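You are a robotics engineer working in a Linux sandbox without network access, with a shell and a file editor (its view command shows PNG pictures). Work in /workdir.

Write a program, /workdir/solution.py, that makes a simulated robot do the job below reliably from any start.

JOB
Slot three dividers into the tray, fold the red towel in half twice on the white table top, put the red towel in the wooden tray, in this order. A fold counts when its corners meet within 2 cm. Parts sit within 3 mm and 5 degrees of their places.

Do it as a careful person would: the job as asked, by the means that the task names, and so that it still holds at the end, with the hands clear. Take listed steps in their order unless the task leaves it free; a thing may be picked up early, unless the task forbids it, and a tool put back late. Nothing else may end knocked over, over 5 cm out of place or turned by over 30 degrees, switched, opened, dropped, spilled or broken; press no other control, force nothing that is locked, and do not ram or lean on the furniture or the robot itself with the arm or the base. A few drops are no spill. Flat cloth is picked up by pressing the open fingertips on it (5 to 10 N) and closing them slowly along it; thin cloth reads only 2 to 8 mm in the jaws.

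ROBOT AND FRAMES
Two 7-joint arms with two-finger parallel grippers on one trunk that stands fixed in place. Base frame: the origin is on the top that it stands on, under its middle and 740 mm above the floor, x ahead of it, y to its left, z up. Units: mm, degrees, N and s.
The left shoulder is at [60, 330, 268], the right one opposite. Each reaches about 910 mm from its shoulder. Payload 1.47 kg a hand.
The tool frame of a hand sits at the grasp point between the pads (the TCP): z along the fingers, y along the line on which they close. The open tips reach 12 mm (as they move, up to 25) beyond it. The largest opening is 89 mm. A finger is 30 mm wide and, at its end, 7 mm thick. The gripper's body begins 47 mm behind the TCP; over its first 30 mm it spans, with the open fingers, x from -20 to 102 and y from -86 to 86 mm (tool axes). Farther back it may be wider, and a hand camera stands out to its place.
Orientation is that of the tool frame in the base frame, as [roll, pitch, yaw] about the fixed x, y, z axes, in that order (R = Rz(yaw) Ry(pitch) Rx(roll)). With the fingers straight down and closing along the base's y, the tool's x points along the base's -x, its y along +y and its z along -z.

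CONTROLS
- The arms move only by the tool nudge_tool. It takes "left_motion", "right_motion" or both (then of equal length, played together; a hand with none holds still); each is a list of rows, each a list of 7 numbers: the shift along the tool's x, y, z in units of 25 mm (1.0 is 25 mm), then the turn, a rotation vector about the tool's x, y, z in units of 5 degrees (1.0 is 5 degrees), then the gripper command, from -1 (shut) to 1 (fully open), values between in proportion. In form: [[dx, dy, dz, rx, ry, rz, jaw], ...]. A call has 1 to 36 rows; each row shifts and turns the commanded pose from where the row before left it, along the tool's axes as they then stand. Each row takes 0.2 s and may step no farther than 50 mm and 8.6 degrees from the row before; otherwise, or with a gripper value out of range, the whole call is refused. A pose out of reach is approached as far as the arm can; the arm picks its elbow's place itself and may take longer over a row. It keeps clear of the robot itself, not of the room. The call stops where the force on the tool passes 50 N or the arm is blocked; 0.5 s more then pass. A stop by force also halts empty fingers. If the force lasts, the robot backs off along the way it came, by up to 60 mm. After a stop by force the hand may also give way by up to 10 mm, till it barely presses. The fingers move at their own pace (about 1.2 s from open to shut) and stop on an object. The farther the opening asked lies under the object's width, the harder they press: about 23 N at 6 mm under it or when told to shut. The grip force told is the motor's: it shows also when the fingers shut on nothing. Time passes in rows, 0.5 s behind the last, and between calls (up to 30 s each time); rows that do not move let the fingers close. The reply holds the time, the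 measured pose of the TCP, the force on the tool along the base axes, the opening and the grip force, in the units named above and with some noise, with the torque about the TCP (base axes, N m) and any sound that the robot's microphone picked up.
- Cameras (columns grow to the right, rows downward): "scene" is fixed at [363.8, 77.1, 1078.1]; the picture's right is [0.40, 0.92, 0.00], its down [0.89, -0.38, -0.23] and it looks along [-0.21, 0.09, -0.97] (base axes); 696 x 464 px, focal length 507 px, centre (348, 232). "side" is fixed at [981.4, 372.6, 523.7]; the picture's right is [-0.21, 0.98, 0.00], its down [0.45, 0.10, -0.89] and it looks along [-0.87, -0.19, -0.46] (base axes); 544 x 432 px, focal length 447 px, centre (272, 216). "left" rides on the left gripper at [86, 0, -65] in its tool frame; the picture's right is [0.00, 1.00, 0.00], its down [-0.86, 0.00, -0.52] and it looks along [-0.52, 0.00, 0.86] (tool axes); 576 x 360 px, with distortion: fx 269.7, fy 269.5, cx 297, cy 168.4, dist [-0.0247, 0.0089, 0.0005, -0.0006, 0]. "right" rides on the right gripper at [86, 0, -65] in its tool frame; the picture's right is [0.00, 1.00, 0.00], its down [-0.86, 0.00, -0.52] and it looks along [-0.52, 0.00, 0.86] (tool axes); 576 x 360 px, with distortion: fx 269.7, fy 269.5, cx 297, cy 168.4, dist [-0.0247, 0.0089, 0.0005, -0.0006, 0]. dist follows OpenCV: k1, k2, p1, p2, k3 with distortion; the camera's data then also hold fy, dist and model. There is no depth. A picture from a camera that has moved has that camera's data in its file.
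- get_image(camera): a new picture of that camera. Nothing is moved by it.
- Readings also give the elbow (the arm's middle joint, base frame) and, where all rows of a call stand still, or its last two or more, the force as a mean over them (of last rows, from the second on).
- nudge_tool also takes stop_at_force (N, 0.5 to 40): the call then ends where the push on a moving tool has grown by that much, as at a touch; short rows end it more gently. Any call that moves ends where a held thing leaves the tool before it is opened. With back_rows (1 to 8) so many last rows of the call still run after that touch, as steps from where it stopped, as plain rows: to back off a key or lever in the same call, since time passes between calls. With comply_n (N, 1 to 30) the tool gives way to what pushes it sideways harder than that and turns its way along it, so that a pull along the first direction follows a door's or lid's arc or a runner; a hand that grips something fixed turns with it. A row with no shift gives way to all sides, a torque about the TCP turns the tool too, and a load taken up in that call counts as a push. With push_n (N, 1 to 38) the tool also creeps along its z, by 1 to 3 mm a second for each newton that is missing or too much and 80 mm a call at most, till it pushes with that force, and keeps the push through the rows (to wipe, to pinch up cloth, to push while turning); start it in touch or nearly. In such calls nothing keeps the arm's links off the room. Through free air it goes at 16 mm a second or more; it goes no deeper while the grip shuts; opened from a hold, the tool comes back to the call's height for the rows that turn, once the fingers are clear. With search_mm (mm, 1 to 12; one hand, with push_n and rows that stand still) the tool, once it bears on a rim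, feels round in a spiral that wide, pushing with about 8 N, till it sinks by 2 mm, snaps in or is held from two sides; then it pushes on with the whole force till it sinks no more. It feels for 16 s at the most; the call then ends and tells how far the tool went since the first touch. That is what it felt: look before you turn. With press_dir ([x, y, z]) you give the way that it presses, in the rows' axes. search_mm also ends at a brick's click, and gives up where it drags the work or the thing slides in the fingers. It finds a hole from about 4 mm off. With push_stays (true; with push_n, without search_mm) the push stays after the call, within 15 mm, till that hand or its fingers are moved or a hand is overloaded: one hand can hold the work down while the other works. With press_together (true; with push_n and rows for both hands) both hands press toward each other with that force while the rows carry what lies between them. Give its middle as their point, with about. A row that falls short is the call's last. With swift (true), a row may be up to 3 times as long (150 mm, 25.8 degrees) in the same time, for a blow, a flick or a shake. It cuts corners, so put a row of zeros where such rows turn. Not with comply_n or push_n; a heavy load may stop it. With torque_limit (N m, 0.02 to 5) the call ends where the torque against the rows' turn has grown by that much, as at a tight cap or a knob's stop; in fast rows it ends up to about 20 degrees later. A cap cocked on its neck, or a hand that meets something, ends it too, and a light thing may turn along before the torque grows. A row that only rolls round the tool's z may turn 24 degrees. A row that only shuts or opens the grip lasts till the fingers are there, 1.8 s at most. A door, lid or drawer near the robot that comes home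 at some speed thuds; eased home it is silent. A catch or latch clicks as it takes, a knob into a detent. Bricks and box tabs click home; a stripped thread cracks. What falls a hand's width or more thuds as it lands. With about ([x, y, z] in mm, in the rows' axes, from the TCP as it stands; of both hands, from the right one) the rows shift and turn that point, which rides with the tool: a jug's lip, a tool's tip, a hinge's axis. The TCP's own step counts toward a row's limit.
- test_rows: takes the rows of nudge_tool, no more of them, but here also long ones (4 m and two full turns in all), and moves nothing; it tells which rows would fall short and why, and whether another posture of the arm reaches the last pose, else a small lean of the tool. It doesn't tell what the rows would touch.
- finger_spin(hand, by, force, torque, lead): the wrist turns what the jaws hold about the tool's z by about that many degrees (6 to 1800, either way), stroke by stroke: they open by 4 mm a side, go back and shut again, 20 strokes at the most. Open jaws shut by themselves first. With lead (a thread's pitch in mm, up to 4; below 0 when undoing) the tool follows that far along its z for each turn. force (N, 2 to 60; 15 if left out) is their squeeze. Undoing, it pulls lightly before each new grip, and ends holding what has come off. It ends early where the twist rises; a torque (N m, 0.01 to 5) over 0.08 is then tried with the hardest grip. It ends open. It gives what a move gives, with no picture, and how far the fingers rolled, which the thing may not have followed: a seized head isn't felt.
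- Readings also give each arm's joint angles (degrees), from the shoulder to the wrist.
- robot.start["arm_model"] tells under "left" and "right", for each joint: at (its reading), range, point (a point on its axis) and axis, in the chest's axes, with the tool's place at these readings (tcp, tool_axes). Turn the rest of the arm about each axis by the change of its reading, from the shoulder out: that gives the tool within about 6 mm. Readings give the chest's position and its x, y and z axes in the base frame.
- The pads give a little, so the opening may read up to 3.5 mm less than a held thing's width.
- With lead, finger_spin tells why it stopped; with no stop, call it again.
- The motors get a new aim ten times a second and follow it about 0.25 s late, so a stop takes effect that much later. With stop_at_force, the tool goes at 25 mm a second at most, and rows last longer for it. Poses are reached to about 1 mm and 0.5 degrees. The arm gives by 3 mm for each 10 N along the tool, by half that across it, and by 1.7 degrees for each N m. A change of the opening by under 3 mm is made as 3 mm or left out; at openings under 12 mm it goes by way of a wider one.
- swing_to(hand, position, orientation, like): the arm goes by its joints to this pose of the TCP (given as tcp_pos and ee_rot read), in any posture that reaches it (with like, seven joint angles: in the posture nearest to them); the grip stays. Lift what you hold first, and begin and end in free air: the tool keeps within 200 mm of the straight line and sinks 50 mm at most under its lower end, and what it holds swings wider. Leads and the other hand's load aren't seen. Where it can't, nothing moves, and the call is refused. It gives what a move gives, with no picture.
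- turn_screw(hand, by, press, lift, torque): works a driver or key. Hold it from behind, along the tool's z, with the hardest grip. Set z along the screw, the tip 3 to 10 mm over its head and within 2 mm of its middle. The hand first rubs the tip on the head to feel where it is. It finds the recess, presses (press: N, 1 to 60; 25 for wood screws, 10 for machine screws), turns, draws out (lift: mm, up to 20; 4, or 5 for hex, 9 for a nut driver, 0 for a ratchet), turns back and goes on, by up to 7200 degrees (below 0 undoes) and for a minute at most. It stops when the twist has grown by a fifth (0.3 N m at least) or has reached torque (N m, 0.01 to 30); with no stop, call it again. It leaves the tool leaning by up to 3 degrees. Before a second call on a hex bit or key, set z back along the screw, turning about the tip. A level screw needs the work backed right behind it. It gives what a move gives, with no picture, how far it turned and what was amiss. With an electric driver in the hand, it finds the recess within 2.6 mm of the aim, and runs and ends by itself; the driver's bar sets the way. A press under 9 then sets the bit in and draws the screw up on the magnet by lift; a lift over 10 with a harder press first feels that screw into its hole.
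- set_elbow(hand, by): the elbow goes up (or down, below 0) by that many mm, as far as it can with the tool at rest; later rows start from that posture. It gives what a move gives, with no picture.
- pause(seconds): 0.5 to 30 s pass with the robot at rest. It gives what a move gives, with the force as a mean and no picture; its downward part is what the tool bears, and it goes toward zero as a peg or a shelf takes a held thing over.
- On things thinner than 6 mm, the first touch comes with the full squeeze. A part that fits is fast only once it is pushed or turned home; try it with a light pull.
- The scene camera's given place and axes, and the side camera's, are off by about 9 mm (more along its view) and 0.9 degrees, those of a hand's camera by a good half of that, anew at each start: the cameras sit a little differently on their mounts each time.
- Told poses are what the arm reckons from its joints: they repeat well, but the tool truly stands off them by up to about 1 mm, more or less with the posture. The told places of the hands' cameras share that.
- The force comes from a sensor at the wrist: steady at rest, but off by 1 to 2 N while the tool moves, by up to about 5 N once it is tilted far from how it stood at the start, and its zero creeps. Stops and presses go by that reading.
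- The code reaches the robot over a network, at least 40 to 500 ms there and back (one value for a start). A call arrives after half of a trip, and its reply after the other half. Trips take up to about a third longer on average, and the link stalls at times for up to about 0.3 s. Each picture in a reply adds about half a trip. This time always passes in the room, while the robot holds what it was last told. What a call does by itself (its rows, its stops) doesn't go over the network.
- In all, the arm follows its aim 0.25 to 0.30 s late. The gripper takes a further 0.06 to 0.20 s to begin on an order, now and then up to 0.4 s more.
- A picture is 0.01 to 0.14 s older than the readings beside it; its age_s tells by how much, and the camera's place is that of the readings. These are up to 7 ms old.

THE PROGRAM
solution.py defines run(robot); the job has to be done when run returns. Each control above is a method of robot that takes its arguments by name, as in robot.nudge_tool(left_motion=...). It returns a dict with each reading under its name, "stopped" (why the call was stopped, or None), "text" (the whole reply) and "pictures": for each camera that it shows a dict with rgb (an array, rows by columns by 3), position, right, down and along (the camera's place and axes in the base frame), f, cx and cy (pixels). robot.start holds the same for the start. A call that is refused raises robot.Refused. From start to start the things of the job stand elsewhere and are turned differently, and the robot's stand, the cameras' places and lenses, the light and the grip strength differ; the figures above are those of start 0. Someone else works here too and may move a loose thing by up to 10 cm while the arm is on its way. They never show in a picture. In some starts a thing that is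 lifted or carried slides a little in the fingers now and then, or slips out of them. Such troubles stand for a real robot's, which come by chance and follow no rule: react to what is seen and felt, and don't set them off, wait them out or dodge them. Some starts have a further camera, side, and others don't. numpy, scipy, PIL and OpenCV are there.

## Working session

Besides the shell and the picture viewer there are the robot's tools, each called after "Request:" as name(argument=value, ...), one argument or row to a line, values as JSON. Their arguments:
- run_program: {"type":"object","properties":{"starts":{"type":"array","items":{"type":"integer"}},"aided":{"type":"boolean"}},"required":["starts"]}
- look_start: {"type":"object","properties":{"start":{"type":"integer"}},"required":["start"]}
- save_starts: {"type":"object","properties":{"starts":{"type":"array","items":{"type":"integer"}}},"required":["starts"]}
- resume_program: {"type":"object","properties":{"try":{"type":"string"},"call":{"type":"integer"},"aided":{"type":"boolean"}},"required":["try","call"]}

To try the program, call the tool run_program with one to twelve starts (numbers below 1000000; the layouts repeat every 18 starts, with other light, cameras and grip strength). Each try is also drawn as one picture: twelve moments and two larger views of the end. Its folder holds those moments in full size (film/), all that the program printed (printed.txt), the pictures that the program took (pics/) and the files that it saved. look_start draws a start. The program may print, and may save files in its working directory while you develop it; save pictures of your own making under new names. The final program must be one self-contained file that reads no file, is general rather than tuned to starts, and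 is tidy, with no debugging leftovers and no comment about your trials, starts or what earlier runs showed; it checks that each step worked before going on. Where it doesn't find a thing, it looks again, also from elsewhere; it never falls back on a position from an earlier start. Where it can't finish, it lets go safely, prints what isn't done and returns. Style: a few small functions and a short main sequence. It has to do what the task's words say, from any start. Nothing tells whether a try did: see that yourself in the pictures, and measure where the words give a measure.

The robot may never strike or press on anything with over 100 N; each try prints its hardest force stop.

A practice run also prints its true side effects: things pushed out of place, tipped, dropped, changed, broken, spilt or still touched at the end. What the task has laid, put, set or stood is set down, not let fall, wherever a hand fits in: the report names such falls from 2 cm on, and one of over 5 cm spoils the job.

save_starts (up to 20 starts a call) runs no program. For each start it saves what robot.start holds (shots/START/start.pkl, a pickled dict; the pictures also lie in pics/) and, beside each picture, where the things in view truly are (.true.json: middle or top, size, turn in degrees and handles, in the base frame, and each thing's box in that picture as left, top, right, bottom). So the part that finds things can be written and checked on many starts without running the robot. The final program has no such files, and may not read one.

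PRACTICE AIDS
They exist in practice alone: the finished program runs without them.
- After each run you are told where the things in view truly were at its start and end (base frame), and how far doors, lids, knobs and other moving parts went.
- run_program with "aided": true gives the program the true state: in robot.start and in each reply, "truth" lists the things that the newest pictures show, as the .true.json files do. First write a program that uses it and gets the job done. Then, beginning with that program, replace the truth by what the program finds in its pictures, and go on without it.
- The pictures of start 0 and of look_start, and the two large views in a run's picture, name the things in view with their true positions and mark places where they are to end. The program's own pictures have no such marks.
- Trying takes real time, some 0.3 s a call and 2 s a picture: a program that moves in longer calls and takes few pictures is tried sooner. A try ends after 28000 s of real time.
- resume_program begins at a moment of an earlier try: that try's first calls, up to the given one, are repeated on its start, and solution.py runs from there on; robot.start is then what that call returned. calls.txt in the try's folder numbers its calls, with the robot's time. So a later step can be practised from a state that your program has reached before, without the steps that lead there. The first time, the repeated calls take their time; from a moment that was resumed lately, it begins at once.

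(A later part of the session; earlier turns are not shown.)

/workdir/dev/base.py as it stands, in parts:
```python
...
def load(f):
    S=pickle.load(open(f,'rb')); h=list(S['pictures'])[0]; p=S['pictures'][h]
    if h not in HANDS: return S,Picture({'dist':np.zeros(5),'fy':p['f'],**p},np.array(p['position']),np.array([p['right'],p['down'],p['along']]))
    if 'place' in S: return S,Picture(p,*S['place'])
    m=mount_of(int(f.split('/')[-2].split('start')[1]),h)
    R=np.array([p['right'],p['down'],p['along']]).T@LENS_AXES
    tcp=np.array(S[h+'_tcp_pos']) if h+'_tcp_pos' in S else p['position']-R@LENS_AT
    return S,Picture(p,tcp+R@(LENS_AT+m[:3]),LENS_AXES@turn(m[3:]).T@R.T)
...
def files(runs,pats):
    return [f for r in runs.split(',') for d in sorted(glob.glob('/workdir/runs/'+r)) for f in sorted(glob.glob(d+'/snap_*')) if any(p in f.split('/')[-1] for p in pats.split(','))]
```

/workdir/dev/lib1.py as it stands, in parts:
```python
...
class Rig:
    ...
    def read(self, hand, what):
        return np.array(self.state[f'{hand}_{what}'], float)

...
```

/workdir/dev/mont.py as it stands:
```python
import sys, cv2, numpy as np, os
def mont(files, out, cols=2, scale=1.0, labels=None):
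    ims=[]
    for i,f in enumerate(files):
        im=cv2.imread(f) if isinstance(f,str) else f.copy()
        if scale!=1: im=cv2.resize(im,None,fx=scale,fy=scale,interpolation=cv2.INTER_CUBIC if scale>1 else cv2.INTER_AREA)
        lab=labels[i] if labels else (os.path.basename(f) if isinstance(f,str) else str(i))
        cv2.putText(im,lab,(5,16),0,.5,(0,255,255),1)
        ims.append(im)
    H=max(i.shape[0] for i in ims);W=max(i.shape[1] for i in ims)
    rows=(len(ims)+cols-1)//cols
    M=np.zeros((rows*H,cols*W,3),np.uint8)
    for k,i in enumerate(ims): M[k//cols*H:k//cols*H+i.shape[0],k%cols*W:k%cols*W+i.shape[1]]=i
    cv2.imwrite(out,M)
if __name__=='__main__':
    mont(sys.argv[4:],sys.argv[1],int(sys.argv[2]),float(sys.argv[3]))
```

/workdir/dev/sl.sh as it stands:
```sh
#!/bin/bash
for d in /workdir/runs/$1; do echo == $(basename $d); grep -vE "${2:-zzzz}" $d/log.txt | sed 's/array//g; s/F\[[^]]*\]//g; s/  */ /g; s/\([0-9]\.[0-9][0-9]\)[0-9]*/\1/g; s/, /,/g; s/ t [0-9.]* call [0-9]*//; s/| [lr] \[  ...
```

View /workdir/view/a.png

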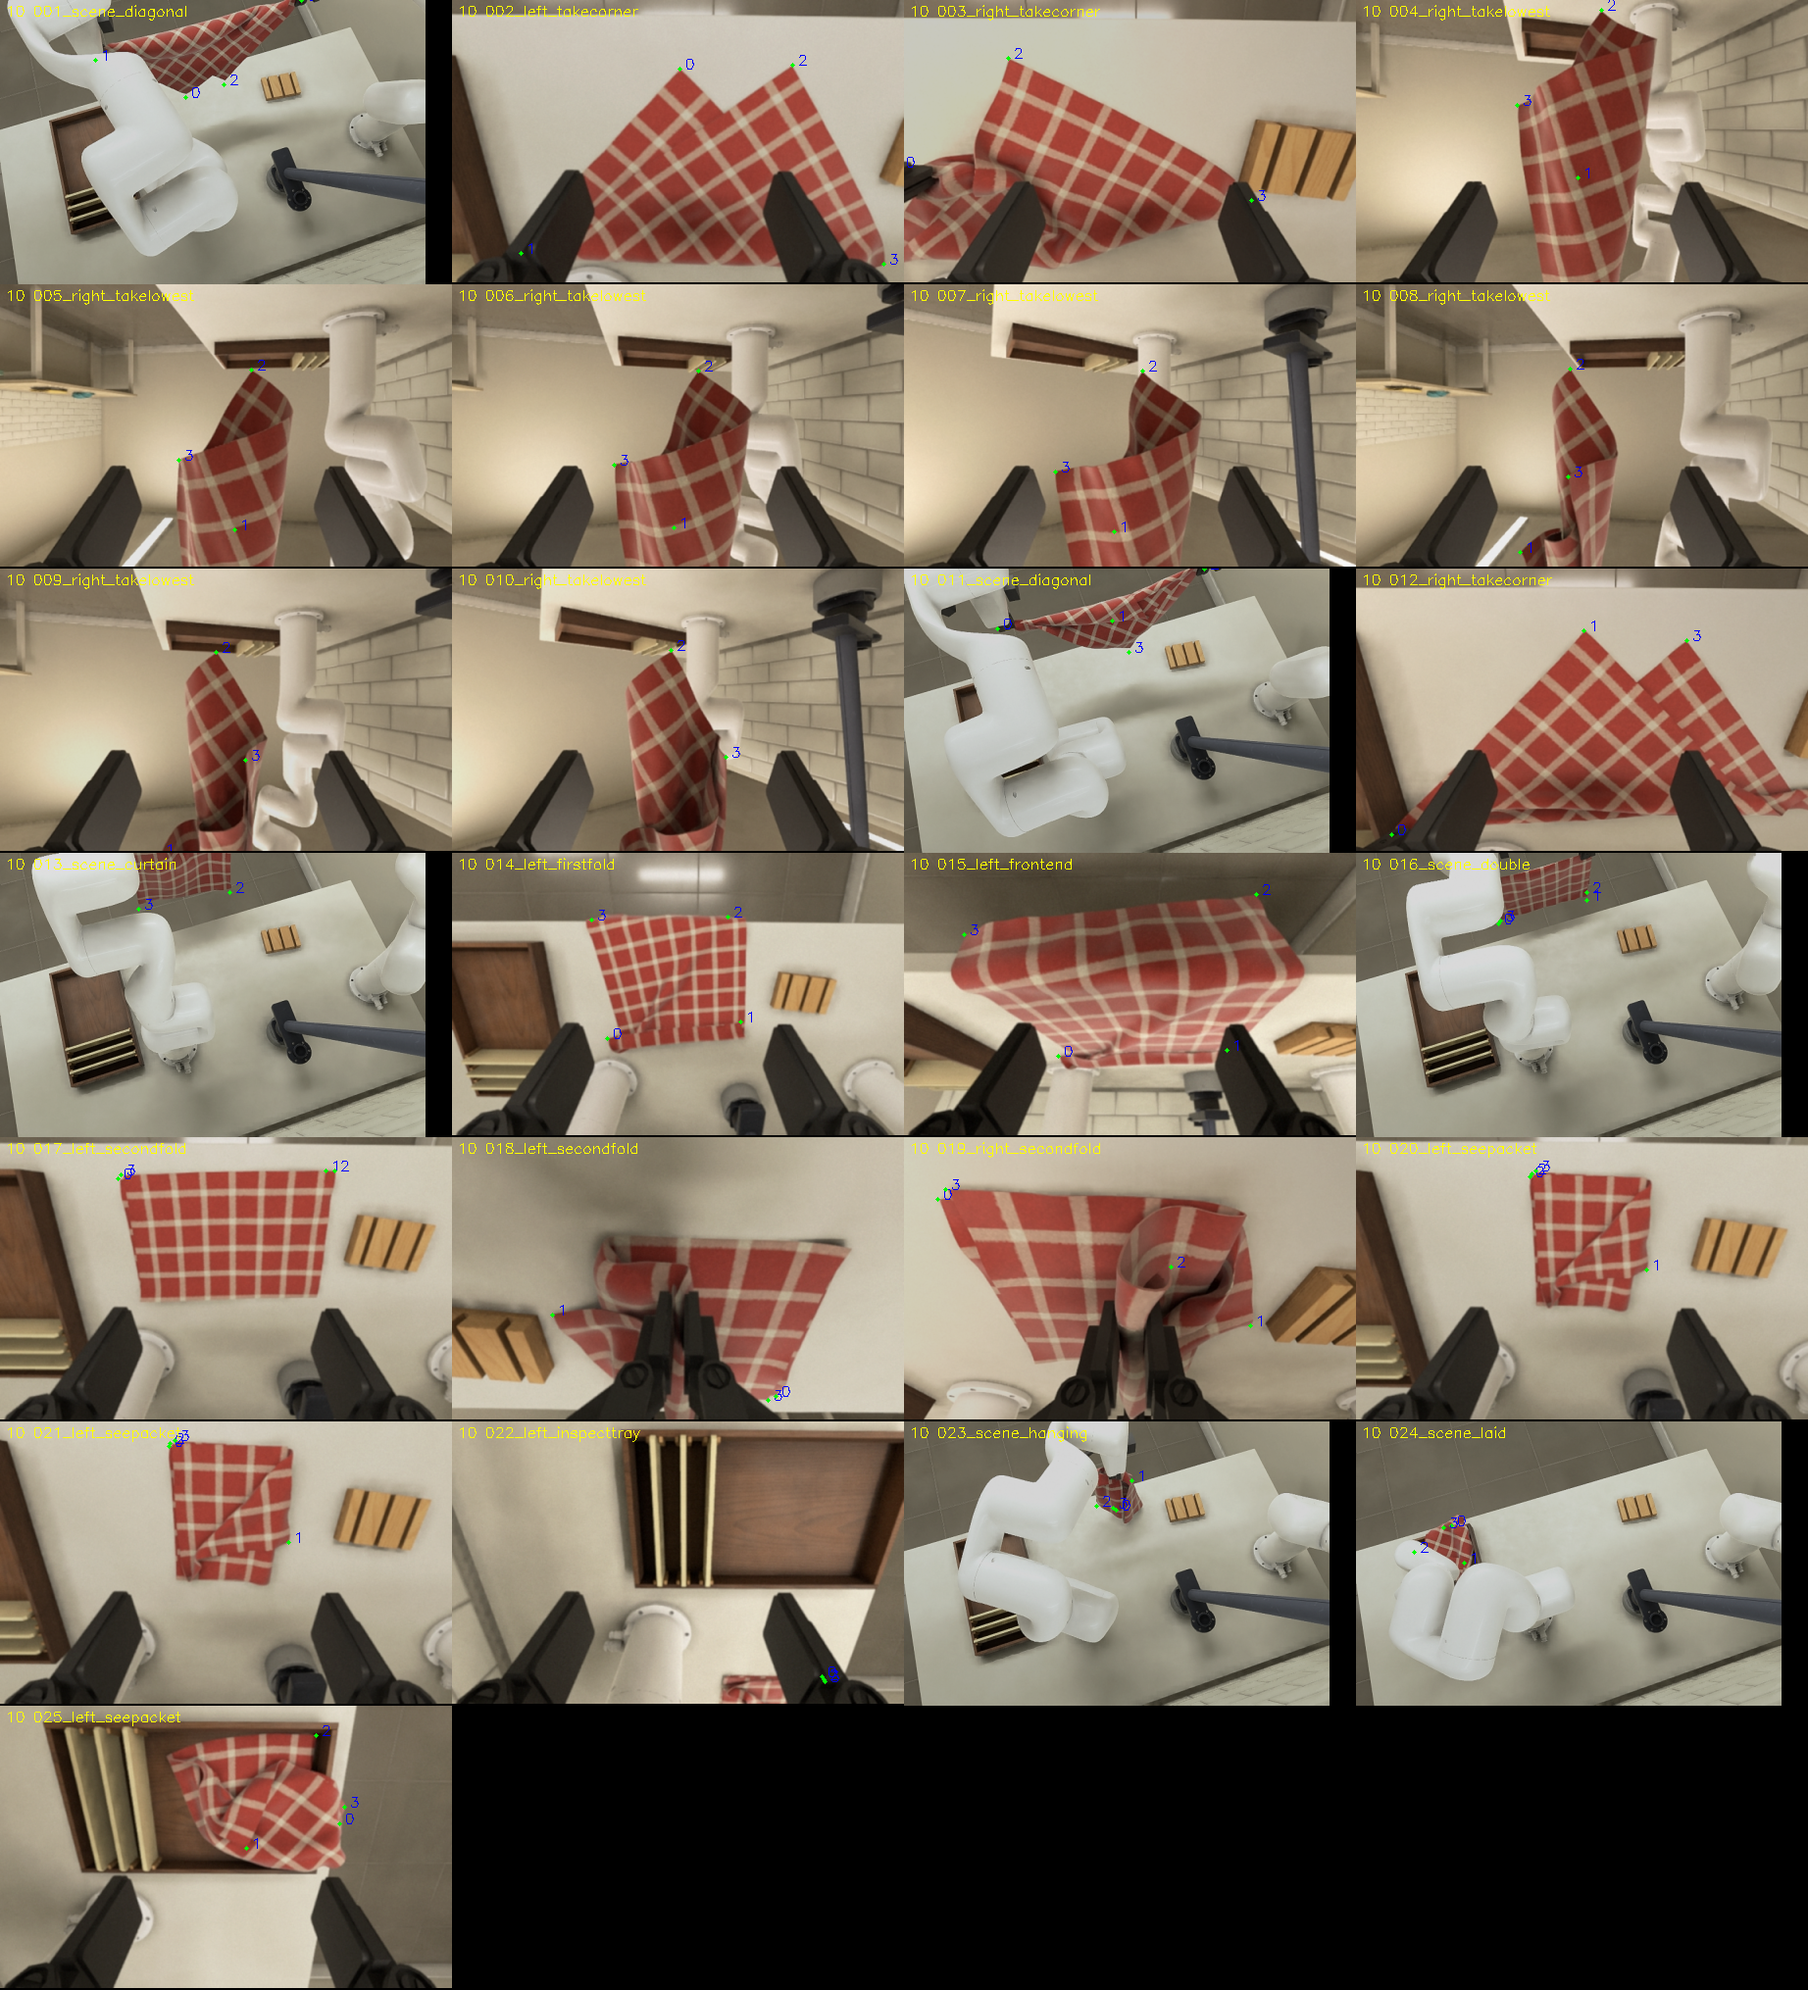

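```bash
cd /workdir/dev; for f in tow0 tow1 tow2; do echo "#### $f"; sed -n '/^def second_fold/,/^def [a-z_]*(/p' $f.py | head -45; done; ls -lt x*.py | head -40 | awk '{print $8,$9}' | tr '\n' ' '
```

```text
#### tow0
#### tow1
#### tow2
05:42 x19.py 04:44 x17.py 04:32 x18.py 03:35 xi.py 03:24 xf.py 03:18 xs.py 03:02 xr.py 02:33 xr2.py 02:17 xp.py 00:32 x15.py 00:17 x16.py 22:51 x8.py 22:44 x14.py 22:37 x13.py 22:26 x12.py 22:26 xl.py 22:22 x11.py 22:04 x10.py 21:43 x9.py 19:42 x7.py 19:38 x6.py 19:09 x5.py 18:59 x4.py 18:53 x3.py 18:48 x2.py 18:44 x1.py 
```

```bash
cd /workdir; for d in runs/0[3-9]*; do n=$(grep -cE "S (closed|again)" $d/log.txt 2>/dev/null); if grep -qE "^VAR|^rect|^seen" $d/log.txt 2>/dev/null; then echo "== $(basename $d) $(grep -m1 '^VAR ' $d/log.txt | cut -c1-70)"; grep -E "S (closed|again)|^seen" $d/log.txt | grep -E "180|seen" | sed -e 's/array//g; s/F\[[^]]*\]//g; s/  */ /g; s/ t [0-9.]* call [0-9]*//' | cut -c1-110; fi; done | head -150
```

```text
== 041_start8 
== 042_start8 
== 043_start8 
== 044_start8 
== 045_start8 
== 046_start8 
== 048_start8 
== 049_start8 
== 050_start8 
== 051_start8 
== 053_start11 
== 053_start12 
== 059_start8 
== 060_start8 
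== 061_start8 
== 062_start8 
== 063_start8 
== 070_start8 
seen {'left': ([192., 196.]), 'right': ([406.4, 193. ])}
seen {'left': ([192., 196.]), 'right': ([406.8, 193. ])}
== 071_start8 
seen {'left': ([188.4, 197. ]), 'right': ([402.8, 196.8])}
seen {'left': ([188., 197.]), 'right': ([403.8, 197. ])}
== 072_start8 
 S closed | l [219 33 28 180 0 0] w12.9 | r [380 33 30 0 -10 0] w10.9 
seen {'left': ([185.3, 199. ]), 'right': ([399.6, 178.9])}
seen {'left': ([184.5, 200. ]), 'right': ([400.3, 179. ])}
== 074_start8 
 S closed | l [215 53 27 180 -1 1] w11.5 | r [390 53 28 0 0 0] w7.6 
seen {'left': ([206., 212.]), 'right': ([421. , 205.9])}
 S closed | l [ 328 118 29 -180 0 2] w11.5 | r [ 320 -479 400 0 10 0] w69.7 
== 075_start8 
== 076_start8 
 S closed | l [213 36 27 180 0 1] w11.5 | r [375 37 29 0 -10 0] w12.9 
 S again | l [212 39 28 180 0 1] w10.4 | r [374 41 29 1 -10 0] w11.2 
 S again | l [ 212 41 27 -180 0 1] w5.9 | r [373 41 29 1 -10 0] w3.6 
seen {'left': ([207.7, 209. ]), 'right': ([422.5, 202.7])}
== 079_start8 
 S closed | l [ 213 18 27 -180 0 2] w2.8 | r [374 19 28 1 -9 -1] w2.8 
seen {'left': ([190., 210.]), 'right': ([404.9, 211.8])}
== 082_start8 
 S closed | l [212 26 27 180 0 1] w3.6 | r [ 320 -480 400 0 10 0] w59.6 
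== 084_start12 
 S closed | l [376 -39 30 -1 -10 0] w6.8 | r [216 -30 27 180 0 -1] w4.7 
seen {'right': ([ 206. , -199.4]), 'left': ([ 409.8, -195. ])} bite 46.57929426518628
== 085_start8 
== 086_start8 
== 087_start8 VAR (60, 3, 3, -1, 7, 1)
== 088_start8 VAR (60, -12, 0, 0, 10, 0)
== 089_start8 VAR (64, 8, 2, 4, 10, 1)
== 090_start8 VAR (56, -10, 0, 0, 10, 0, -40)
== 091_start8 VAR (64, 8, 2, 4, 10, 0, -55)
== 092_start8 VAR (56, -10, 0, 0, 10, 20, -40)
== 095_start10 
 S closed | l [215 35 27 180 0 1] w14.0 | r [371 38 28 1 -10 -1] w12.4 
 S again | l [ 214 38 28 -180 0 1] w11.2 | r [370 41 28 1 -10 0] w13.2 
 S again | l [214 39 27 180 0 1] w5.6 | r [370 42 28 1 -10 0] w12.8 
 S again | l [214 39 27 180 0 1] w5.6 | r [370 43 28 1 -10 0] w13.2 
seen {'left': ([200.7, 211.9]), 'right': ([408.8, 212. ])} bite 49.95953845405049
```

```bash
cd /workdir/dev; grep -n "^def " tow0.py tow1.py tow2.py | cut -c1-120; for f in x9 x10 x11 x12 x13 x14 x15 x16 xp; do echo "### $f"; cat $f.py | cut -c1-220; done
```

```text
tow0.py:7:def twist(hand, xy, heading):
tow0.py:11:def reaches(hand, xy, heading):
tow0.py:16:def holds(rig, hand):
tow0.py:20:def pinch(rig, hand, xy, heading, span=38., force=7.):
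tow0.py:31:def shifted(rig, hand, z):
tow0.py:37:def let_go(rig, hand):
tow0.py:44:def survey(rig, hand, y):
tow0.py:53:def take_corner(rig, hand, corner):
tow0.py:70:def take_tip(rig, hand, outline, away_from):
tow0.py:82:def trail(rig, hand, middle):
tow0.py:91:def abreast(x, middle, span, z, splay):
tow0.py:95:def stretch(rig, middle, span, splay, most):
tow1.py:8:def twist(hand, xy, heading):
tow1.py:12:def reaches(hand, xy, heading):
tow1.py:17:def holds(rig, hand):
tow1.py:21:def pinch(rig, hand, xy, heading, span=38., force=7.):
tow1.py:32:def shifted(rig, hand, z):
tow1.py:38:def let_go(rig, hand):
tow1.py:45:def survey(rig, hand, y):
tow1.py:54:def can_take(hand, corner):
tow1.py:58:def take_corner(rig, hand, corner):
tow1.py:73:def take_heap(rig, hand, xy):
tow1.py:86:def abreast(x, middle, span, z, splay, pitch=0.):
tow1.py:90:def stretch(rig, middle, span, height, splay, most):
tow1.py:105:def hang(rig, hand, axis, twisted=0.):
tow1.py:109:def take_lowest(rig, hand, axis):
tow1.py:137:def unfold(rig, middle):
tow1.py:165:def free_corner(rig, hand):
tow1.py:173:def find_corner(rig, hand, spot, radius=60.):
tow1.py:182:def pinch_corner(rig, hand, spot):
tow1.py:193:def take_edge(rig, middle):
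tow1.py:205:def glide(rig, waypoints, step=14.):
tow1.py:214:def curtain(rig, middle):
tow1.py:219:def lying_corners(rig, middle):
tow1.py:230:def half_lay(rig, middle, span):
tow1.py:238:def fold_over(rig, ends, insets):
tow1.py:255:def flatten(rig, middle):
tow2.py:7:def holds(rig, hand):
tow2.py:11:def holders(rig):
tow2.py:15:def shifted(rig, hand, z):
tow2.py:21:def abreast(x, middle, span, z, splay=SPLAY):
tow2.py:25:def glide(rig, waypoints, step=14.):
tow2.py:34:def pinch(rig, hand, xy, heading, span, force):
tow2.py:45:def corners_in(pic):
tow2.py:52:def pinch_corner(rig, hand, spot):
tow2.py:65:def take_heap(rig, hand, xy):
tow2.py:78:def stretch(rig, middle, span, most, height, splay=SPLAY):
tow2.py:93:def hang(rig, hand, axis, twisted=0.):
tow2.py:97:def take_lowest(rig, hand, axis):
tow2.py:129:def take_diagonal(rig, side):
tow2.py:155:def free_corner(rig, hand):
tow2.py:163:def take_edge(rig, side):
tow2.py:179:def lying_corners(rig, middle):
tow2.py:190:def half_lay(rig, middle):
tow2.py:205:def fold_over(rig, ends, insets):
tow2.py:219:def put_down(rig, middle):
tow2.py:225:def fold_once(rig, side):
### x9
@guarded
def run(robot):
    rig = resumed(robot); side = (1 if START % 18 in (0, 3, 8, 9, 10, 13, 17) else -1); middle = 150 * side
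    near, far = HANDS[::side]
    span = rig.pose('left')[1] - rig.pose('right')[1]
    rig.move(abreast(555, middle, span, 455, 85), step=15); rig.call('pause', seconds=2.)
    glide(rig, [abreast(x, middle, span, z, 80) for x, z in ((335, 325), (270, 210), (190, 80))]); show(rig, 'half')
    C = truth(rig, 'half'); C = C[np.argsort(-C[:, 0])[:2]]; C = C[np.argsort(-C[:, 1])]
    rig.grip({hand: OPEN for hand in HANDS})
    rig.move(abreast(280, middle, 420, 260, 45))
    S = {}
    for hand, c in zip(HANDS, C):
        guess = np.array([c[0] + max(0, -c[2] - 7) - 215, c[1]])
        pic = rig.look(hand, guess + [0, 30 * SIDE[hand]], 240, 90 * SIDE[hand], 15)
        S[hand] = stripe_at_edge(pic, guess, 90 * SIDE[hand]); log('stripe', guess, S[hand])
    for hand in HANDS:
        point, out, _ = S[hand]
        pinch(rig, hand, point - 22 * unit(out) + [4, 0], out, 46, 8)
    span = stretch(rig, middle, 260, 300, 270, 85); truth(rig, 'double')
    rig.move(abreast(520, middle, span, 250, 85), step=15); rig.call('pause', seconds=2.); truth(rig, 'double')
    glide(rig, [abreast(x, middle, span, z, 85) for x, z in ((300, 130), (225, 40))]); show(rig, 'laid')
    for hand in HANDS: rig.picture(hand, 'landed')
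    rig.grip({hand: 60 for hand in HANDS})
    rig.move(abreast(280, middle, 420, 260, 45))
    rig.park(far); rig.grip({near: OPEN}); rig.look(near, [420, middle], 330)
### x10
def pinch2(rig, poses, span, force):
    at = lambda z: {hand: [*pose[:2], z, *pose[2:]] for hand, pose in poses.items()}
    for hand in poses:
        rig.jaw[hand] = span
        rig.swing(hand, at(120)[hand]); show(rig, 'over')
    rig.move(at(45), step=25)
    rig.move(at(8), step=4, stop_at_force=4); show(rig, 'touch')
    shut = {hand: 0 for hand in poses}
    rig.grip({hand: span for hand in poses}, 4, push_n=force); show(rig, 'pressed')
    if rig.grip(shut, 14, push_n=force):
        rig.grip(shut, 3, push_n=force)
    rig.move(at(45), step=8); show(rig, 'pinched')

@guarded
def run(robot):
    rig = resumed(robot); side = (1 if START % 18 in (0, 3, 8, 9, 10, 13, 17) else -1)
    near, far = HANDS[::side]
    pic = rig.look(near, [380, 150 * side], 380, 0, 5)
    o = towel_outline(pic); (cx, cy), (w, h), a = cv2.minAreaRect(o.astype(np.float32)); log('rect', cx, cy, w, h, a)
    x0, x1 = o[:, 0].min(), o[:, 0].max(); y = (o[:, 1].min() + o[:, 1].max()) / 2; log(x0, x1, y)
    x0, x1 = cx - 107, cx + 107
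    v = variant()
    span, force, inset, edge = [(89, 16, 18, 0), (68, 10, 18, 0), (56, 8, 12, 1), (89, 6, 6, 0)][v]
    H = (-90 * side, 90 * side) if edge else (180, 0)
    pinch2(rig, {near: [x0 + max(inset, 12), cy, H[0]], far: [x1 - inset, cy, H[1]]}, span, force); truth(rig, 'pinched')
    a, b = rig.pose(near)[0], rig.pose(far)[0]
    if edge: a, b = a + 20, b - 20
    def at(y, z, roll=0, dx=10):
        if edge: return {near: [a + dx, y, z, H[0], -roll, 0], far: [b + dx, y, z, H[1], roll, 0]}
        return {near: [a + dx, y, z, 180, 0, -roll * side], far: [b + dx, y, z, 0, 0, roll * side]}
    rig.move(at(cy, 210, 0, 0), step=12); show(rig, 'up'); truth(rig, 'up')
    rig.move(at(230 * side, 200), step=12); rig.call('pause', seconds=2.); show(rig, 'up'); truth(rig, 'up')
    glide(rig, [at(75 * side, 115, 10), at(10 * side, 42, 25)], 10); show(rig, 'laid'); truth(rig, 'laid')
    rig.picture(far, 'laid')
    rig.grip({h: 40 for h in HANDS}, 4)
    rig.move(at(-5 * side, 110, 25), step=12); rig.move(at(10 * side, 200), step=25)
    rig.park(far); rig.grip({near: OPEN}); rig.look(near, [400, 110 * side], 240)
### x11
def jog(rig, hand, start, end, heading):
    rig.jaw[hand] = 0
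    rig.swing(hand, [*start, 100, heading, 0]); rig.grip({hand: 0})
    rig.move({hand: [*start, 40, heading, 0]}, step=25)
    rig.move({hand: [*start, 20, heading, 0]}, step=3, stop_at_force=3); z = rig.pose(hand)[2]; show(rig, 'touch')
    rig.move({hand: [*end, z, heading, 0]}, step=4, push_n=2); show(rig, 'pushed'); truth(rig, 'pushed'); rig.picture(hand, 'pushed')
    back = np.array(end) + .3 * (np.array(start) - end)
    rig.move({hand: [*back, z + 2, heading, 0]}, step=4)
    rig.move({hand: [*back, 100, heading, 0]}, step=25); truth(rig, 'jogged')

@guarded
def run(robot):
    rig = resumed(robot); side = (1 if START % 18 in (0, 3, 8, 9, 10, 13, 17) else -1)
    near, far = HANDS[::side]
    jog(rig, near, [420, 165], [420, 114 + 7], 0)
    rig.grip({near: OPEN}); rig.look(near, [400, 110 * side], 240)
### x12
@guarded
def run(robot):
    rig = resumed(robot); side = 1
    near, far = HANDS[::side]
    o = towel_outline(rig.look(near, [400, 60 * side], 240)); x = 322; y = o[np.abs(o[:, 0] - x) < 15, 1].min(); log('crease', y)
    v = variant(); span, way = [(54, -1), (70, 1)][v]
    pinch2(rig, {near: [x, y - 6 + span / 2, 0]}, span, 5); truth(rig, 'pinched')
    rig.move({near: [x, y + 60, 120, 0]}, step=12); rig.move({near: [x, 120, 260, 0]}, step=12); truth(rig, 'up'); show(rig, 'up')
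    rig.grip({far: OPEN})
    rig.swing(far, [x + 30, -60, 200, -90, -70]); rig.picture(far, 'hang')
    rig.move({near: [x, 120, 260, 90]}, step=12); rig.picture(far, 'hang'); rig.move({near: [x, 120, 260, 0]}, step=12)
    rig.park(far)
    C = truth(rig, 'up'); drop = 260 - C[:, 2].min()
    at = lambda s, z, roll=0: {near: [276, 550 + way * s, z, 0, 0, -way * roll]}
    rig.move(at(-70, 260), step=20, arc=True); rig.call('pause', seconds=2.)
    rig.move(at(-75, drop + 12), step=12); truth(rig, 'over')
    rig.move(at(-10, drop - 20), step=8); rig.move(at(45, 100, 10), step=8); rig.move(at(70, 48, 20), step=8); truth(rig, 'laid'); show(rig, 'laid')
    rig.picture(near, 'laid')
    rig.grip({near: 30}, 3); rig.move(at(80, 110, 20), step=10)
    rig.grip({near: OPEN}); rig.look(near, [370, 550], 260)
### x13
@guarded
def run(robot):
    rig = resumed(robot); side = (1 if START % 18 in (0, 3, 8, 9, 10, 13, 17) else -1)
    near, far = HANDS[::side]
    o = towel_outline(rig.look(near, [380, 150 * side], 380, 0, 5)); (cx, cy), (w, h), a = cv2.minAreaRect(o.astype(np.float32))
    v = variant(); dx, force = [(15, 9), (45, 9)][v]
    x = cx + dx
    pinch2(rig, {near: [x, cy, 0]}, 89, force); truth(rig, 'pinched'); rig.picture(near, 'pinched')
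    at = lambda y, z, roll=0: {near: [x, y * side, z, 0, 0, -roll * side]}
    rig.move(at(cy * side, 230), step=12); truth(rig, 'up')
    rig.grip({far: OPEN}); rig.swing(far, [x + 30, -60, 180, -90, -70]); rig.picture(far, 'hang'); rig.park(far)
    C = truth(rig, 'up'); drop = 230 - C[:, 2].min()
    rig.move(at(20, drop + 15), step=12); rig.call('pause', seconds=2.); truth(rig, 'over')
    rig.move(at(170, drop - 55), step=10); rig.move(at(270, 70, 15), step=10); rig.move(at(320, 42, 25), step=10); truth(rig, 'laid')
    rig.grip({near: 40}, 4); rig.move(at(335, 110, 25), step=12)
    rig.grip({near: OPEN}); rig.look(near, [400, 240 * side], 240)
### x14
@guarded
def run(robot):
    rig = resumed(robot); hand = 'left'
    C = truth(rig, 'start')
    for mode in ('z2', 'z0', 1.5, 5):
        p = C[1, :2] + [-22, -35]; q = p + [0, 22]
        rig.jaw[hand] = 0
        rig.swing(hand, [*p, 80, 0, 0]); rig.grip({hand: 0})
        rig.move({hand: [*p, 45, 0, 0]}, step=25)
        if isinstance(mode, str):
            z = 25 + 4 + int(mode[1])
            rig.move({hand: [*p, z, 0, 0]}, step=3); rig.call('pause', seconds=.6); show(rig, 'touch')
            rig.move({hand: [*q, z, 0, 0]}, step=4)
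        else:
            rig.move({hand: [*p, 20, 0, 0]}, step=2, stop_at_force=1.5); z = rig.pose(hand)[2]; show(rig, 'touch')
            rig.move({hand: [*q, z, 0, 0]}, step=4, push_n=mode)
        show(rig, 'rubbed')
        rig.move({hand: [*q, 70, 0, 0]}, step=15); C = truth(rig, str(mode))
    rig.grip({hand: OPEN}); rig.look(hand, [400, 110], 240)
### x15
@guarded
def run(robot):
    rig = Rig(robot); rig.truth = robot.start.get('truth', [])
    rig.calibrate()
    tray = find_tray(rig); log('TRAY', tray)
    tray = slot_dividers(rig, tray); log('DONE', tray, rig.state['t'])
### x16
@guarded
def run(robot):
    rig = resumed(robot)
    def sh(tag):
        show(rig, tag); r = rig.call('get_image', camera='scene'); log([(t['name'][:7], t.get('centre'), t.get('tilt')) for t in r['truth'] if 'centre' in t], rig.state['left_joint angles'], rig.state['left_elbow'])
    sh('gripped')
    rig.shift('left', 150, 20); sh('lifted'); rig.picture('left')
    rig.move({'left': [320, 230, 150, 20]}, 35); sh('mid'); rig.picture('left')
    rig.move({'left': [109, 576, 150, 90, 10]}, 35, True); sh('hover'); rig.picture('left')
### xp
def trial(rig, spots, inward, span, pinned, roll, force=7):
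    # inward: +1 if the cloth lies toward +y of the hand
    def at(z, dy=0): return {h: [spots[h][0], spots[h][1] + dy * inward[h], z, 0, 0, roll * inward[h]] for h in spots}
    def close(a, b, sign):
        m = {}
        for h in spots:
            shift = np.r_[0, sign * pinned * inward[h] * (span / 2 - 2), 0] @ rig.axes(h) / 25 / 13
            m[h + '_motion'] = [np.r_[shift, sign * 1.2 * roll * inward[h] / 5 / 13, 0, 0, 2 * s / OPEN - 1].tolist() for s in np.linspace(a, b, 14)[1:]]
            rig.jaw[h] = b
        return rig.call('nudge_tool', **m, push_n=force)['stopped']
    for h in spots:
        rig.jaw[h] = span
        rig.swing(h, at(90)[h])
    rig.move(at(42), 25)
    rig.move(at(8), 4, stop_at_force=4)
    rig.grip(dict.fromkeys(spots, span), 3, push_n=force)
    if close(span, 0, 1): rig.grip(dict.fromkeys(spots, 0), 3, push_n=force)
    show(rig, 'closed')
    down = {h: rig.pose(h) for h in spots}
    rig.move({h: np.r_[down[h][:2], 45, 0] for h in spots}, 8); show(rig, 'up')
    rig.move({h: np.r_[down[h][0], down[h][1] + 15 * inward[h], 80, 0] for h in spots}, 12); show(rig, 'high')
    for h in spots: rig.picture(h, 'high')
    rig.move({h: np.r_[down[h][:2], 40, down[h][3:]] for h in spots}, 12)
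    rig.move({h: down[h] + [0, 0, 1, 0, 0, 0] for h in spots}, 6)
    force = 3
    close(0, span, -1)
    rig.move(at(70), 15)

@guarded
def run(robot):
    rig = resumed(robot); rig.truth = robot.start.get('truth', [])
    for span, out, pinned, roll in ((56, 3, 1, 3), (56, 3, 0, 0), (66, 3, 1, 2.5), (66, -8, 0, 0)):
        C = truth(rig, 'flat'); log('TRIAL', span, out, pinned, roll)
        spots = {'right': [C[[0, 3], 0].max() - 22, C[[0, 3], 1].min() - out + span / 2], 'left': [C[[1, 2], 0].max() - 22, C[[1, 2], 1].max() + out - span / 2]}
        trial(rig, spots, {'right': 1, 'left': -1}, span, pinned, roll)
    truth(rig, 'flat')
```

```bash
cd /workdir; for d in runs/0[3-7]*; do if grep -q "def pinch2\|def trial" $d/solution.py; then echo "== $(basename $d) $(grep -m1 '^VARIANT' $d/log.txt) $(grep -E '^    (span|dx).*\]\[v\]' $d/solution.py | cut -c1-140)"; grep -E "S (pinched|closed)|T #[0-9]* (up|laid|look|run|flat|high)|TRIAL" $d/log.txt | sed -e 's/array//g; s/F\[[^]]*\]//g; s/  */ /g; s/ t [0-9.]* call [0-9]*//; s/, /,/g' | cut -c1-120 | uniq | head -22; fi; done | head -120
```

```text
== 030_start0  
== 031_start0  
== 032_start0  
== 041_start8  
 T #1 run ([[415,-11,2],[416,312,1],[414,321,1],[415,-6,1]],0.51,9.0)
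 S pinched | l [ 220 155 42 -180 0 0] w5.6 | r [397 153 40 0 0 0] w3.9 
 T #5 up ([[416,147,36],[406,157,42],[411,153,15],[411,153,35]],0.07,195.0)
 T #6 up ([[415,182,6],[408,207,12],[411,185,1],[413,185,5]],0.07,166.0)
 T #7 laid ([[414,149,1],[410,187,9],[410,173,1],[413,166,1]],0.23,51.0)
 T #8 laid ([[414,149,1],[410,187,9],[410,173,1],[413,166,1]],0.23,51.0)
 T #9 laid ([[414,149,1],[410,187,9],[410,173,1],[413,166,1]],0.23,51.0)
 T #10 run ([[414,149,1],[410,187,9],[410,173,1],[413,166,1]],0.25,22.0)
== 042_start8  
 T #1 run ([[415,-11,2],[416,312,1],[414,321,1],[415,-6,1]],0.51,9.0)
 S pinched | l [220 157 41 180 0 0] w4.5 | r [398 154 39 0 0 0] w4.8 
 T #3 up ([[415,145,68],[422,152,86],[421,153,63],[407,152,69]],0.07,229.0)
 T #4 up ([[473,47,51],[483,40,71],[480,41,46],[478,53,51]],0.07,212.0)
 T #8 laid ([[425,55,20],[436,44,39],[433,48,14],[433,60,19]],0.07,192.0)
 T #9 laid ([[422,54,20],[433,44,39],[431,48,14],[431,60,19]],0.07,192.0)
 T #10 laid ([[424,55,20],[435,44,39],[433,48,14],[433,60,19]],0.07,192.0)
 T #11 run ([[493,-3,-726],[470,153,-732],[366,-2,-736],[444,3,-739]],0.28,-675.0)
== 043_start8 VARIANT 0     span, force, inset, edge = [(89, 16, 18, 0), (68, 10, 18, 0), (56, 8, 12, 1), (89, 6, 6, 0)][v]
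 T #1 run ([[415,-11,2],[416,312,1],[414,321,1],[415,-6,1]],0.51,9.0)
 S pinched | l [ 218 156 32 -180 0 0] w9.5 | r [397 153 29 0 0 0] w12.3 stopped in row 7 (left hand): the held thing lef
 T #3 up ([[420,148,51],[412,149,72],[407,147,48],[418,157,54]],0.07,215.0)
 T #4 up ([[421,175,47],[414,174,68],[409,173,44],[419,184,51]],0.07,212.0)
 T #5 laid ([[434,121,1],[425,135,8],[415,150,7],[423,139,5]],0.22,50.0)
 T #6 laid ([[434,121,1],[425,135,8],[415,150,7],[423,139,5]],0.22,50.0)
 T #7 run ([[434,121,1],[425,136,9],[415,150,8],[422,140,5]],0.25,34.0)
== 044_start8 VARIANT 1     span, force, inset, edge = [(89, 16, 18, 0), (68, 10, 18, 0), (56, 8, 12, 1), (89, 6, 6, 0)][v]
 T #1 run ([[415,-11,2],[416,312,1],[414,321,1],[415,-6,1]],0.51,9.0)
 S pinched | l [ 218 156 41 -180 0 0] w5.3 | r [396 153 39 0 0 0] w4.8 
 T #3 up ([[413,154,55],[405,158,58],[389,155,23],[408,161,55]],0.06,215.0)
 T #4 up ([[413,176,51],[405,180,55],[388,178,20],[408,183,51]],0.07,211.0)
 T #5 laid ([[422,114,1],[407,128,1],[398,164,1],[418,123,7]],0.23,46.0)
 T #6 laid ([[422,114,1],[407,128,1],[398,164,1],[418,123,7]],0.23,46.0)
 T #7 run ([[422,113,1],[408,128,1],[400,163,1],[419,122,7]],0.29,20.0)
== 045_start8 VARIANT 2     span, force, inset, edge = [(89, 16, 18, 0), (68, 10, 18, 0), (56, 8, 12, 1), (89, 6, 6, 0)][v]
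 T #1 run ([[415,-11,2],[416,312,1],[414,321,1],[415,-6,1]],0.51,9.0)
 S pinched | l [215 154 43 -90 0 0] w11.2 | r [399 154 38 90 -1 1] w7.6 
 T #3 up ([[421,132,30],[403,176,27],[395,276,2],[357,37,1]],0.29,156.0)
 T #4 up ([[420,206,49],[407,226,53],[379,288,2],[252,87,1]],0.23,181.0)
 T #5 laid ([[431,110,1],[408,148,1],[337,247,1],[253,62,1]],0.33,42.0)
 T #6 laid ([[431,110,1],[408,148,1],[337,247,1],[253,62,1]],0.33,41.0)
 T #7 run ([[429,102,1],[410,152,1],[338,246,1],[250,62,1]],0.34,49.0)
== 046_start8 VARIANT 3     span, force, inset, edge = [(89, 16, 18, 0), (68, 10, 18, 0), (56, 8, 12, 1), (89, 6, 6, 0)][v]
 T #1 run ([[415,-11,2],[416,312,1],[414,321,1],[415,-6,1]],0.51,9.0)
 S pinched | l [ 213 157 43 -180 1 0] w3.6 | r [410 153 42 0 0 0] w4.8 
 T #3 up ([[416,146,56],[420,157,77],[424,150,55],[412,153,58]],0.07,217.0)
 T #4 up ([[421,202,48],[427,211,67],[428,210,46],[416,209,50]],0.06,208.0)
 T #5 laid ([[427,119,1],[435,124,6],[435,140,5],[426,129,3]],0.23,49.0)
 T #6 laid ([[427,119,1],[435,124,6],[435,140,5],[426,129,3]],0.23,49.0)
 T #7 run ([[427,120,1],[435,123,6],[435,140,5],[426,129,3]],0.27,20.0)
== 048_start8 VARIANT 0 
 T #1 run ([[428,111,1],[431,101,6],[437,117,4],[426,119,4]],0.26,23.0)
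 S pinched | l [322 8 42 0 0 0] w3.6 | r [ 320 -480 400 0 10 0] w39.5 
 T #3 up ([[394,109,68],[384,120,111],[390,121,87],[391,131,62]],0.08,251.0)
 T #6 up ([[392,118,67],[379,129,109],[386,131,85],[383,140,61]],0.09,252.0)
 T #8 laid ([[348,591,7],[320,578,12],[335,597,11],[329,623,13]],0.15,92.0)
 T #9 laid ([[348,591,7],[320,578,12],[335,597,11],[329,623,13]],0.15,92.0)
 T #10 run ([[348,591,7],[320,578,12],[334,597,11],[329,623,13]],0.16,93.0)
== 049_start8 VARIANT 1 
 T #1 run ([[428,111,1],[431,101,6],[437,117,4],[426,119,4]],0.26,23.0)
 S pinched | l [321 13 42 0 0 0] w6.4 | r [ 320 -480 400 0 10 0] w39.5 
 T #3 up ([[400,135,120],[401,147,136],[409,150,111],[398,140,125]],0.1,267.0)
 T #6 up ([[394,144,119],[390,149,133],[399,155,107],[387,148,124]],0.1,268.0)
 T #8 laid ([[365,509,7],[354,576,7],[368,511,7],[356,517,9]],0.16,55.0)
 T #9 laid ([[365,509,7],[354,576,7],[368,511,7],[356,517,9]],0.16,55.0)
 T #10 run ([[365,508,7],[354,576,7],[368,511,7],[356,517,9]],0.17,53.0)
== 050_start8 VARIANT 0 
 T #1 run ([[415,-11,2],[416,312,1],[414,321,1],[415,-6,1]],0.51,9.0)
 S pinched | l [323 155 42 0 0 0] w3.9 | r [ 320 -480 400 0 10 0] w59.6 
 T #4 up ([[404,123,73],[364,175,74],[391,152,62],[406,146,75]],0.09,238.0)
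 T #6 up ([[404,121,73],[363,173,74],[390,150,62],[405,144,75]],0.1,238.0)
 T #8 laid ([[416,178,2],[368,192,1],[418,187,1],[414,179,1]],0.24,48.0)
 T #9 run ([[416,178,2],[368,192,1],[418,186,1],[414,179,1]],0.26,37.0)
== 051_start8 VARIANT 1 
 T #1 run ([[415,-11,2],[416,312,1],[414,321,1],[415,-6,1]],0.51,9.0)
 S pinched | l [353 156 41 0 -1 0] w3.1 | r [ 320 -480 400 0 10 0] w59.6 
 T #4 up ([[436,143,95],[406,170,79],[410,169,60],[414,171,84]],0.1,236.0)
 T #6 up ([[436,142,95],[406,169,78],[410,168,60],[414,171,84]],0.1,235.0)
 T #8 laid ([[445,206,2],[419,201,1],[417,176,2],[435,196,1]],0.22,48.0)
 T #9 run ([[445,205,2],[419,200,2],[417,175,2],[435,195,1]],0.25,39.0)
== 052_start8  
 T #6 run ([[418,186,1],[421,198,1],[425,195,6],[414,193,5]],0.27,20.0)
== 073_start8  
 T #1 flat ([[415,-11,2],[416,312,1],[414,321,1],[415,-6,1]],0.51,9.0,'spread',332)
TRIAL 56 3 1 3
 S closed | l [395 271 26 0 0 -7] w3.9 | r [394 41 27 0 0 7] w12.9 
 T #2 high ([[415,52,57],[414,257,59],[409,258,54],[417,7,1]],0.45,73.0,'spread',256)
 T #3 high ([[415,52,57],[414,257,59],[409,258,54],[417,7,1]],0.45,73.0,'spread',256)
 T #4 flat ([[425,-18,1],[412,286,1],[427,273,1],[414,-48,1]],0.52,19.0,'spread',334)
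TRIAL 56 3 0 0
 S closed | l [407 254 30 -1 1 -1] w7.6 | r [404 -14 28 1 1 1] w3.6 
 T #5 high ([[430,-5,57],[414,248,39],[428,244,48],[417,-7,51]],0.44,72.0,'spread',255)
 T #6 high ([[430,-5,57],[414,248,39],[428,244,47],[417,-7,51]],0.44,72.0,'spread',255)
 T #7 flat ([[433,-11,8],[423,285,1],[436,266,1],[421,-26,1]],0.5,21.0,'spread',311)
TRIAL 66 3 1 2.5
 S closed | l [416 224 26 0 0 -5] w3.9 | r [413 35 27 0 0 6] w5.9 
 T #8 high ([[419,49,95],[424,209,58],[434,209,56],[420,49,55]],0.36,95.0,'spread',165)
 T #9 high ([[419,49,95],[424,209,58],[434,209,56],[420,49,54]],0.36,95.0,'spread',165)
 T #10 flat ([[433,2,25],[427,246,4],[438,239,6],[420,3,1]],0.46,32.0,'spread',244)
TRIAL 66 -8 0 0
 S closed | l [418 205 29 0 0 0] w4.8 | r [412 45 28 0 0 0] w5.3 
 T #11 high ([[437,48,46],[417,221,36],[444,216,8],[424,58,34]],0.38,83.0,'spread',174)
 T #12 high ([[437,48,46],[416,221,36],[444,216,8],[424,58,34]],0.38,83.0,'spread',174)
 T #13 flat ([[437,-2,1],[429,247,1],[452,232,11],[415,27,4]],0.44,29.0,'spread',249)
```

```bash
cd /workdir/dev; cat t21.py; for r in '084*' '093*' '094*' '095*'; do python t21.py "$r" firstfold; done; cd ..; grep -hE "^names|T #[0-9]* (double|secondfold|seepacket)" runs/084*/log.txt | cut -c1-150;  for d in runs/0[2-7]*; do grep -HE "T #[0-9]* (double)" $d/log.txt 2>/dev/null | tail -1 | cut -c1-150; done
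```

```text
exec(open('/workdir/dev/base.py').read())
def wave(pic,c,axis,R=50):
    s=np.arange(-R,R+1,2.); g=grid(s,s); r=np.nan_to_num(redness(pic,c+g)); w=np.exp(-(g**2).sum(-1)/(R*.75)**2); r=(r-(r*w).sum()/w.sum())*w
    best=max((abs((r*np.exp(2j*np.pi*(g@unit(90*axis+a))/p)).sum()),a,p) for a in np.arange(-15,15.1,.5) for p in np.arange(40,50,.5))
    return best[1:]
for f in files(sys.argv[1],sys.argv[2]):
    S,pic=load(f); o=towel_outline(pic); cy=(o[:,1].max()+o[:,1].min())/2
    out=[]
    for x in (300,380):
        for y in (-90,0,90):
            (a,p),(b,q)=wave(pic,np.array([x,cy+y]),0),wave(pic,np.array([x,cy+y]),1)
            out.append('%5.1f(%4.1f,%4.1f)'%(b-a,p,q))
    C=own(S); print(f[14:40],'front-left corner',np.argmax(C[:,0]-C[:,2]+C[:,1]),*out)
084_start12/snap_034_right front-left corner 3  -2.5(45.0,45.0)  -2.5(45.0,44.5)  -3.0(44.5,45.0)   0.5(46.0,44.5)  -2.0(45.5,44.5)  -3.0(45.5,44.5)
093_start0/snap_031_left_f front-left corner 1   2.0(44.5,43.5) -12.0(42.0,40.5)  -2.0(45.0,44.0)   0.0(44.0,44.0)  -5.0(44.5,43.5)  -3.5(45.0,44.0)
093_start0/snap_051_left_f front-left corner 3   2.5(45.0,43.5)  -0.5(45.0,42.5)  -2.5(48.5,42.5)   1.0(45.5,46.0)  -0.5(45.5,45.0)   0.5(46.5,41.5)
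094_start10/snap_032_left_ front-left corner 2  -1.5(45.0,44.0)  -0.5(44.5,44.5)  -1.0(42.5,49.5)  -2.0(45.5,41.5)   0.5(44.5,45.0) -10.5(45.0,48.5)
094_start10/snap_050_left_ front-left corner 0   8.0(44.5,45.5)  16.0(41.5,40.0)   0.5(45.0,42.5)   4.0(45.0,44.5)   1.5(45.0,43.0)   2.0(45.5,43.5)
095_start10/snap_014_left_ front-left corner 3  -3.0(45.0,45.5) -17.0(40.0,40.0)  -3.0(45.5,42.5)  -2.5(45.0,45.0)  -6.5(44.0,42.5)  -1.5(45.0,44.5)
names {'right': 1, 'left': 0}
  T #35 double t 448.4 call 202 ([[518, 14, 27], [511, -301, 30], [517, -314, 24], [516, 5, 26]], 0.05, 242.0, 'spread', 328)
  T #36 secondfold t 470.3 call 211 ([[409, 9, 1], [402, -311, 1], [403, -323, 6], [417, 0, 2]], 0.51, 18.0, 'spread', 332)
  T #37 secondfold t 500.0 call 224 ([[401, -76, 45], [407, -185, 1], [411, -194, 6], [400, -76, 67]], 0.29, 83.0, 'spread', 133)
  T #38 secondfold t 500.0 call 225 ([[401, -76, 45], [407, -185, 1], [411, -194, 6], [400, -76, 67]], 0.29, 83.0, 'spread', 133)
  T #39 seepacket t 530.5 call 235 ([[405, -186, 12], [407, -187, 1], [411, -197, 7], [411, -194, 14]], 0.26, 25.0, 'spread', 15)
  T #40 seepacket t 547.6 call 243 ([[404, -198, 8], [408, -187, 1], [411, -197, 7], [412, -196, 8]], 0.25, 22.0, 'spread', 13)
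  T #41 seepacket t 564.4 call 251 ([[402, -215, 6], [409, -201, 1], [412, -210, 6], [412, -210, 8]], 0.26, 21.0, 'spread', 16)
  T #42 seepacket t 566.9 call 253 ([[402, -215, 6], [409, -201, 1], [412, -210, 6], [412, -210, 8]], 0.26, 21.0, 'spread', 16)
  T #46 seepacket t 618.4 call 275 ([[202, -642, 16], [207, -627, 8], [201, -647, 13], [200, -646, 16]], 0.23, 59.0, 'spread', 21)
runs/040_start8/log.txt:  T #5 double t 297.4 call 31 ([[520, -12, 26], [517, 309, 28], [507, 318, 27], [503, 5, 33]], 0.08, 243.0)
runs/053_start11/log.txt:  T #42 double t 396.2 call 201 ([[537, -343, 84], [531, -27, 29], [494, 28, 30], [464, -270, 1]], 0.11, 242.0)
runs/053_start12/log.txt:  T #21 double t 276.1 call 126 ([[495, -78, 5], [489, -324, 64], [493, -246, 2], [470, 2, 137]], 0.15, 240.0)
```

```bash
cd /workdir/dev; cat > /tmp/z.py <<'EOF'
exec(open('/workdir/dev/base.py').read())
ims=[]
for n,(x0,x1,y0,y1) in (('005',(200,400,90,300)),('018',(130,400,100,300)),('019',(230,480,70,280))):
    S,pic=load(files('095*','snap_'+n)[0]); im=pic.data['rgb'][y0:y1,x0:x1,::-1]
    ims.append(cv2.resize(np.clip(im*1.5,0,255).astype(np.uint8),None,fx=3,fy=3,interpolation=cv2.INTER_CUBIC))
mont(ims,'/workdir/view/a.png',3,1,['a','b','c'])
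EOF
python /tmp/z.py; sed -n 243,250p ../runs/095*/calls.txt; wc -l ../runs/095*/calls.txt
```

```text
243 443.7 s nudge_tool
244 445.1 s swing_to
245 445.2 s get_image
246 449.4 s swing_to
247 451.9 s swing_to
248 454.3 s swing_to
249 456.4 s nudge_tool
250 458.7 s nudge_tool
315 ../runs/095_start10/calls.txt
```

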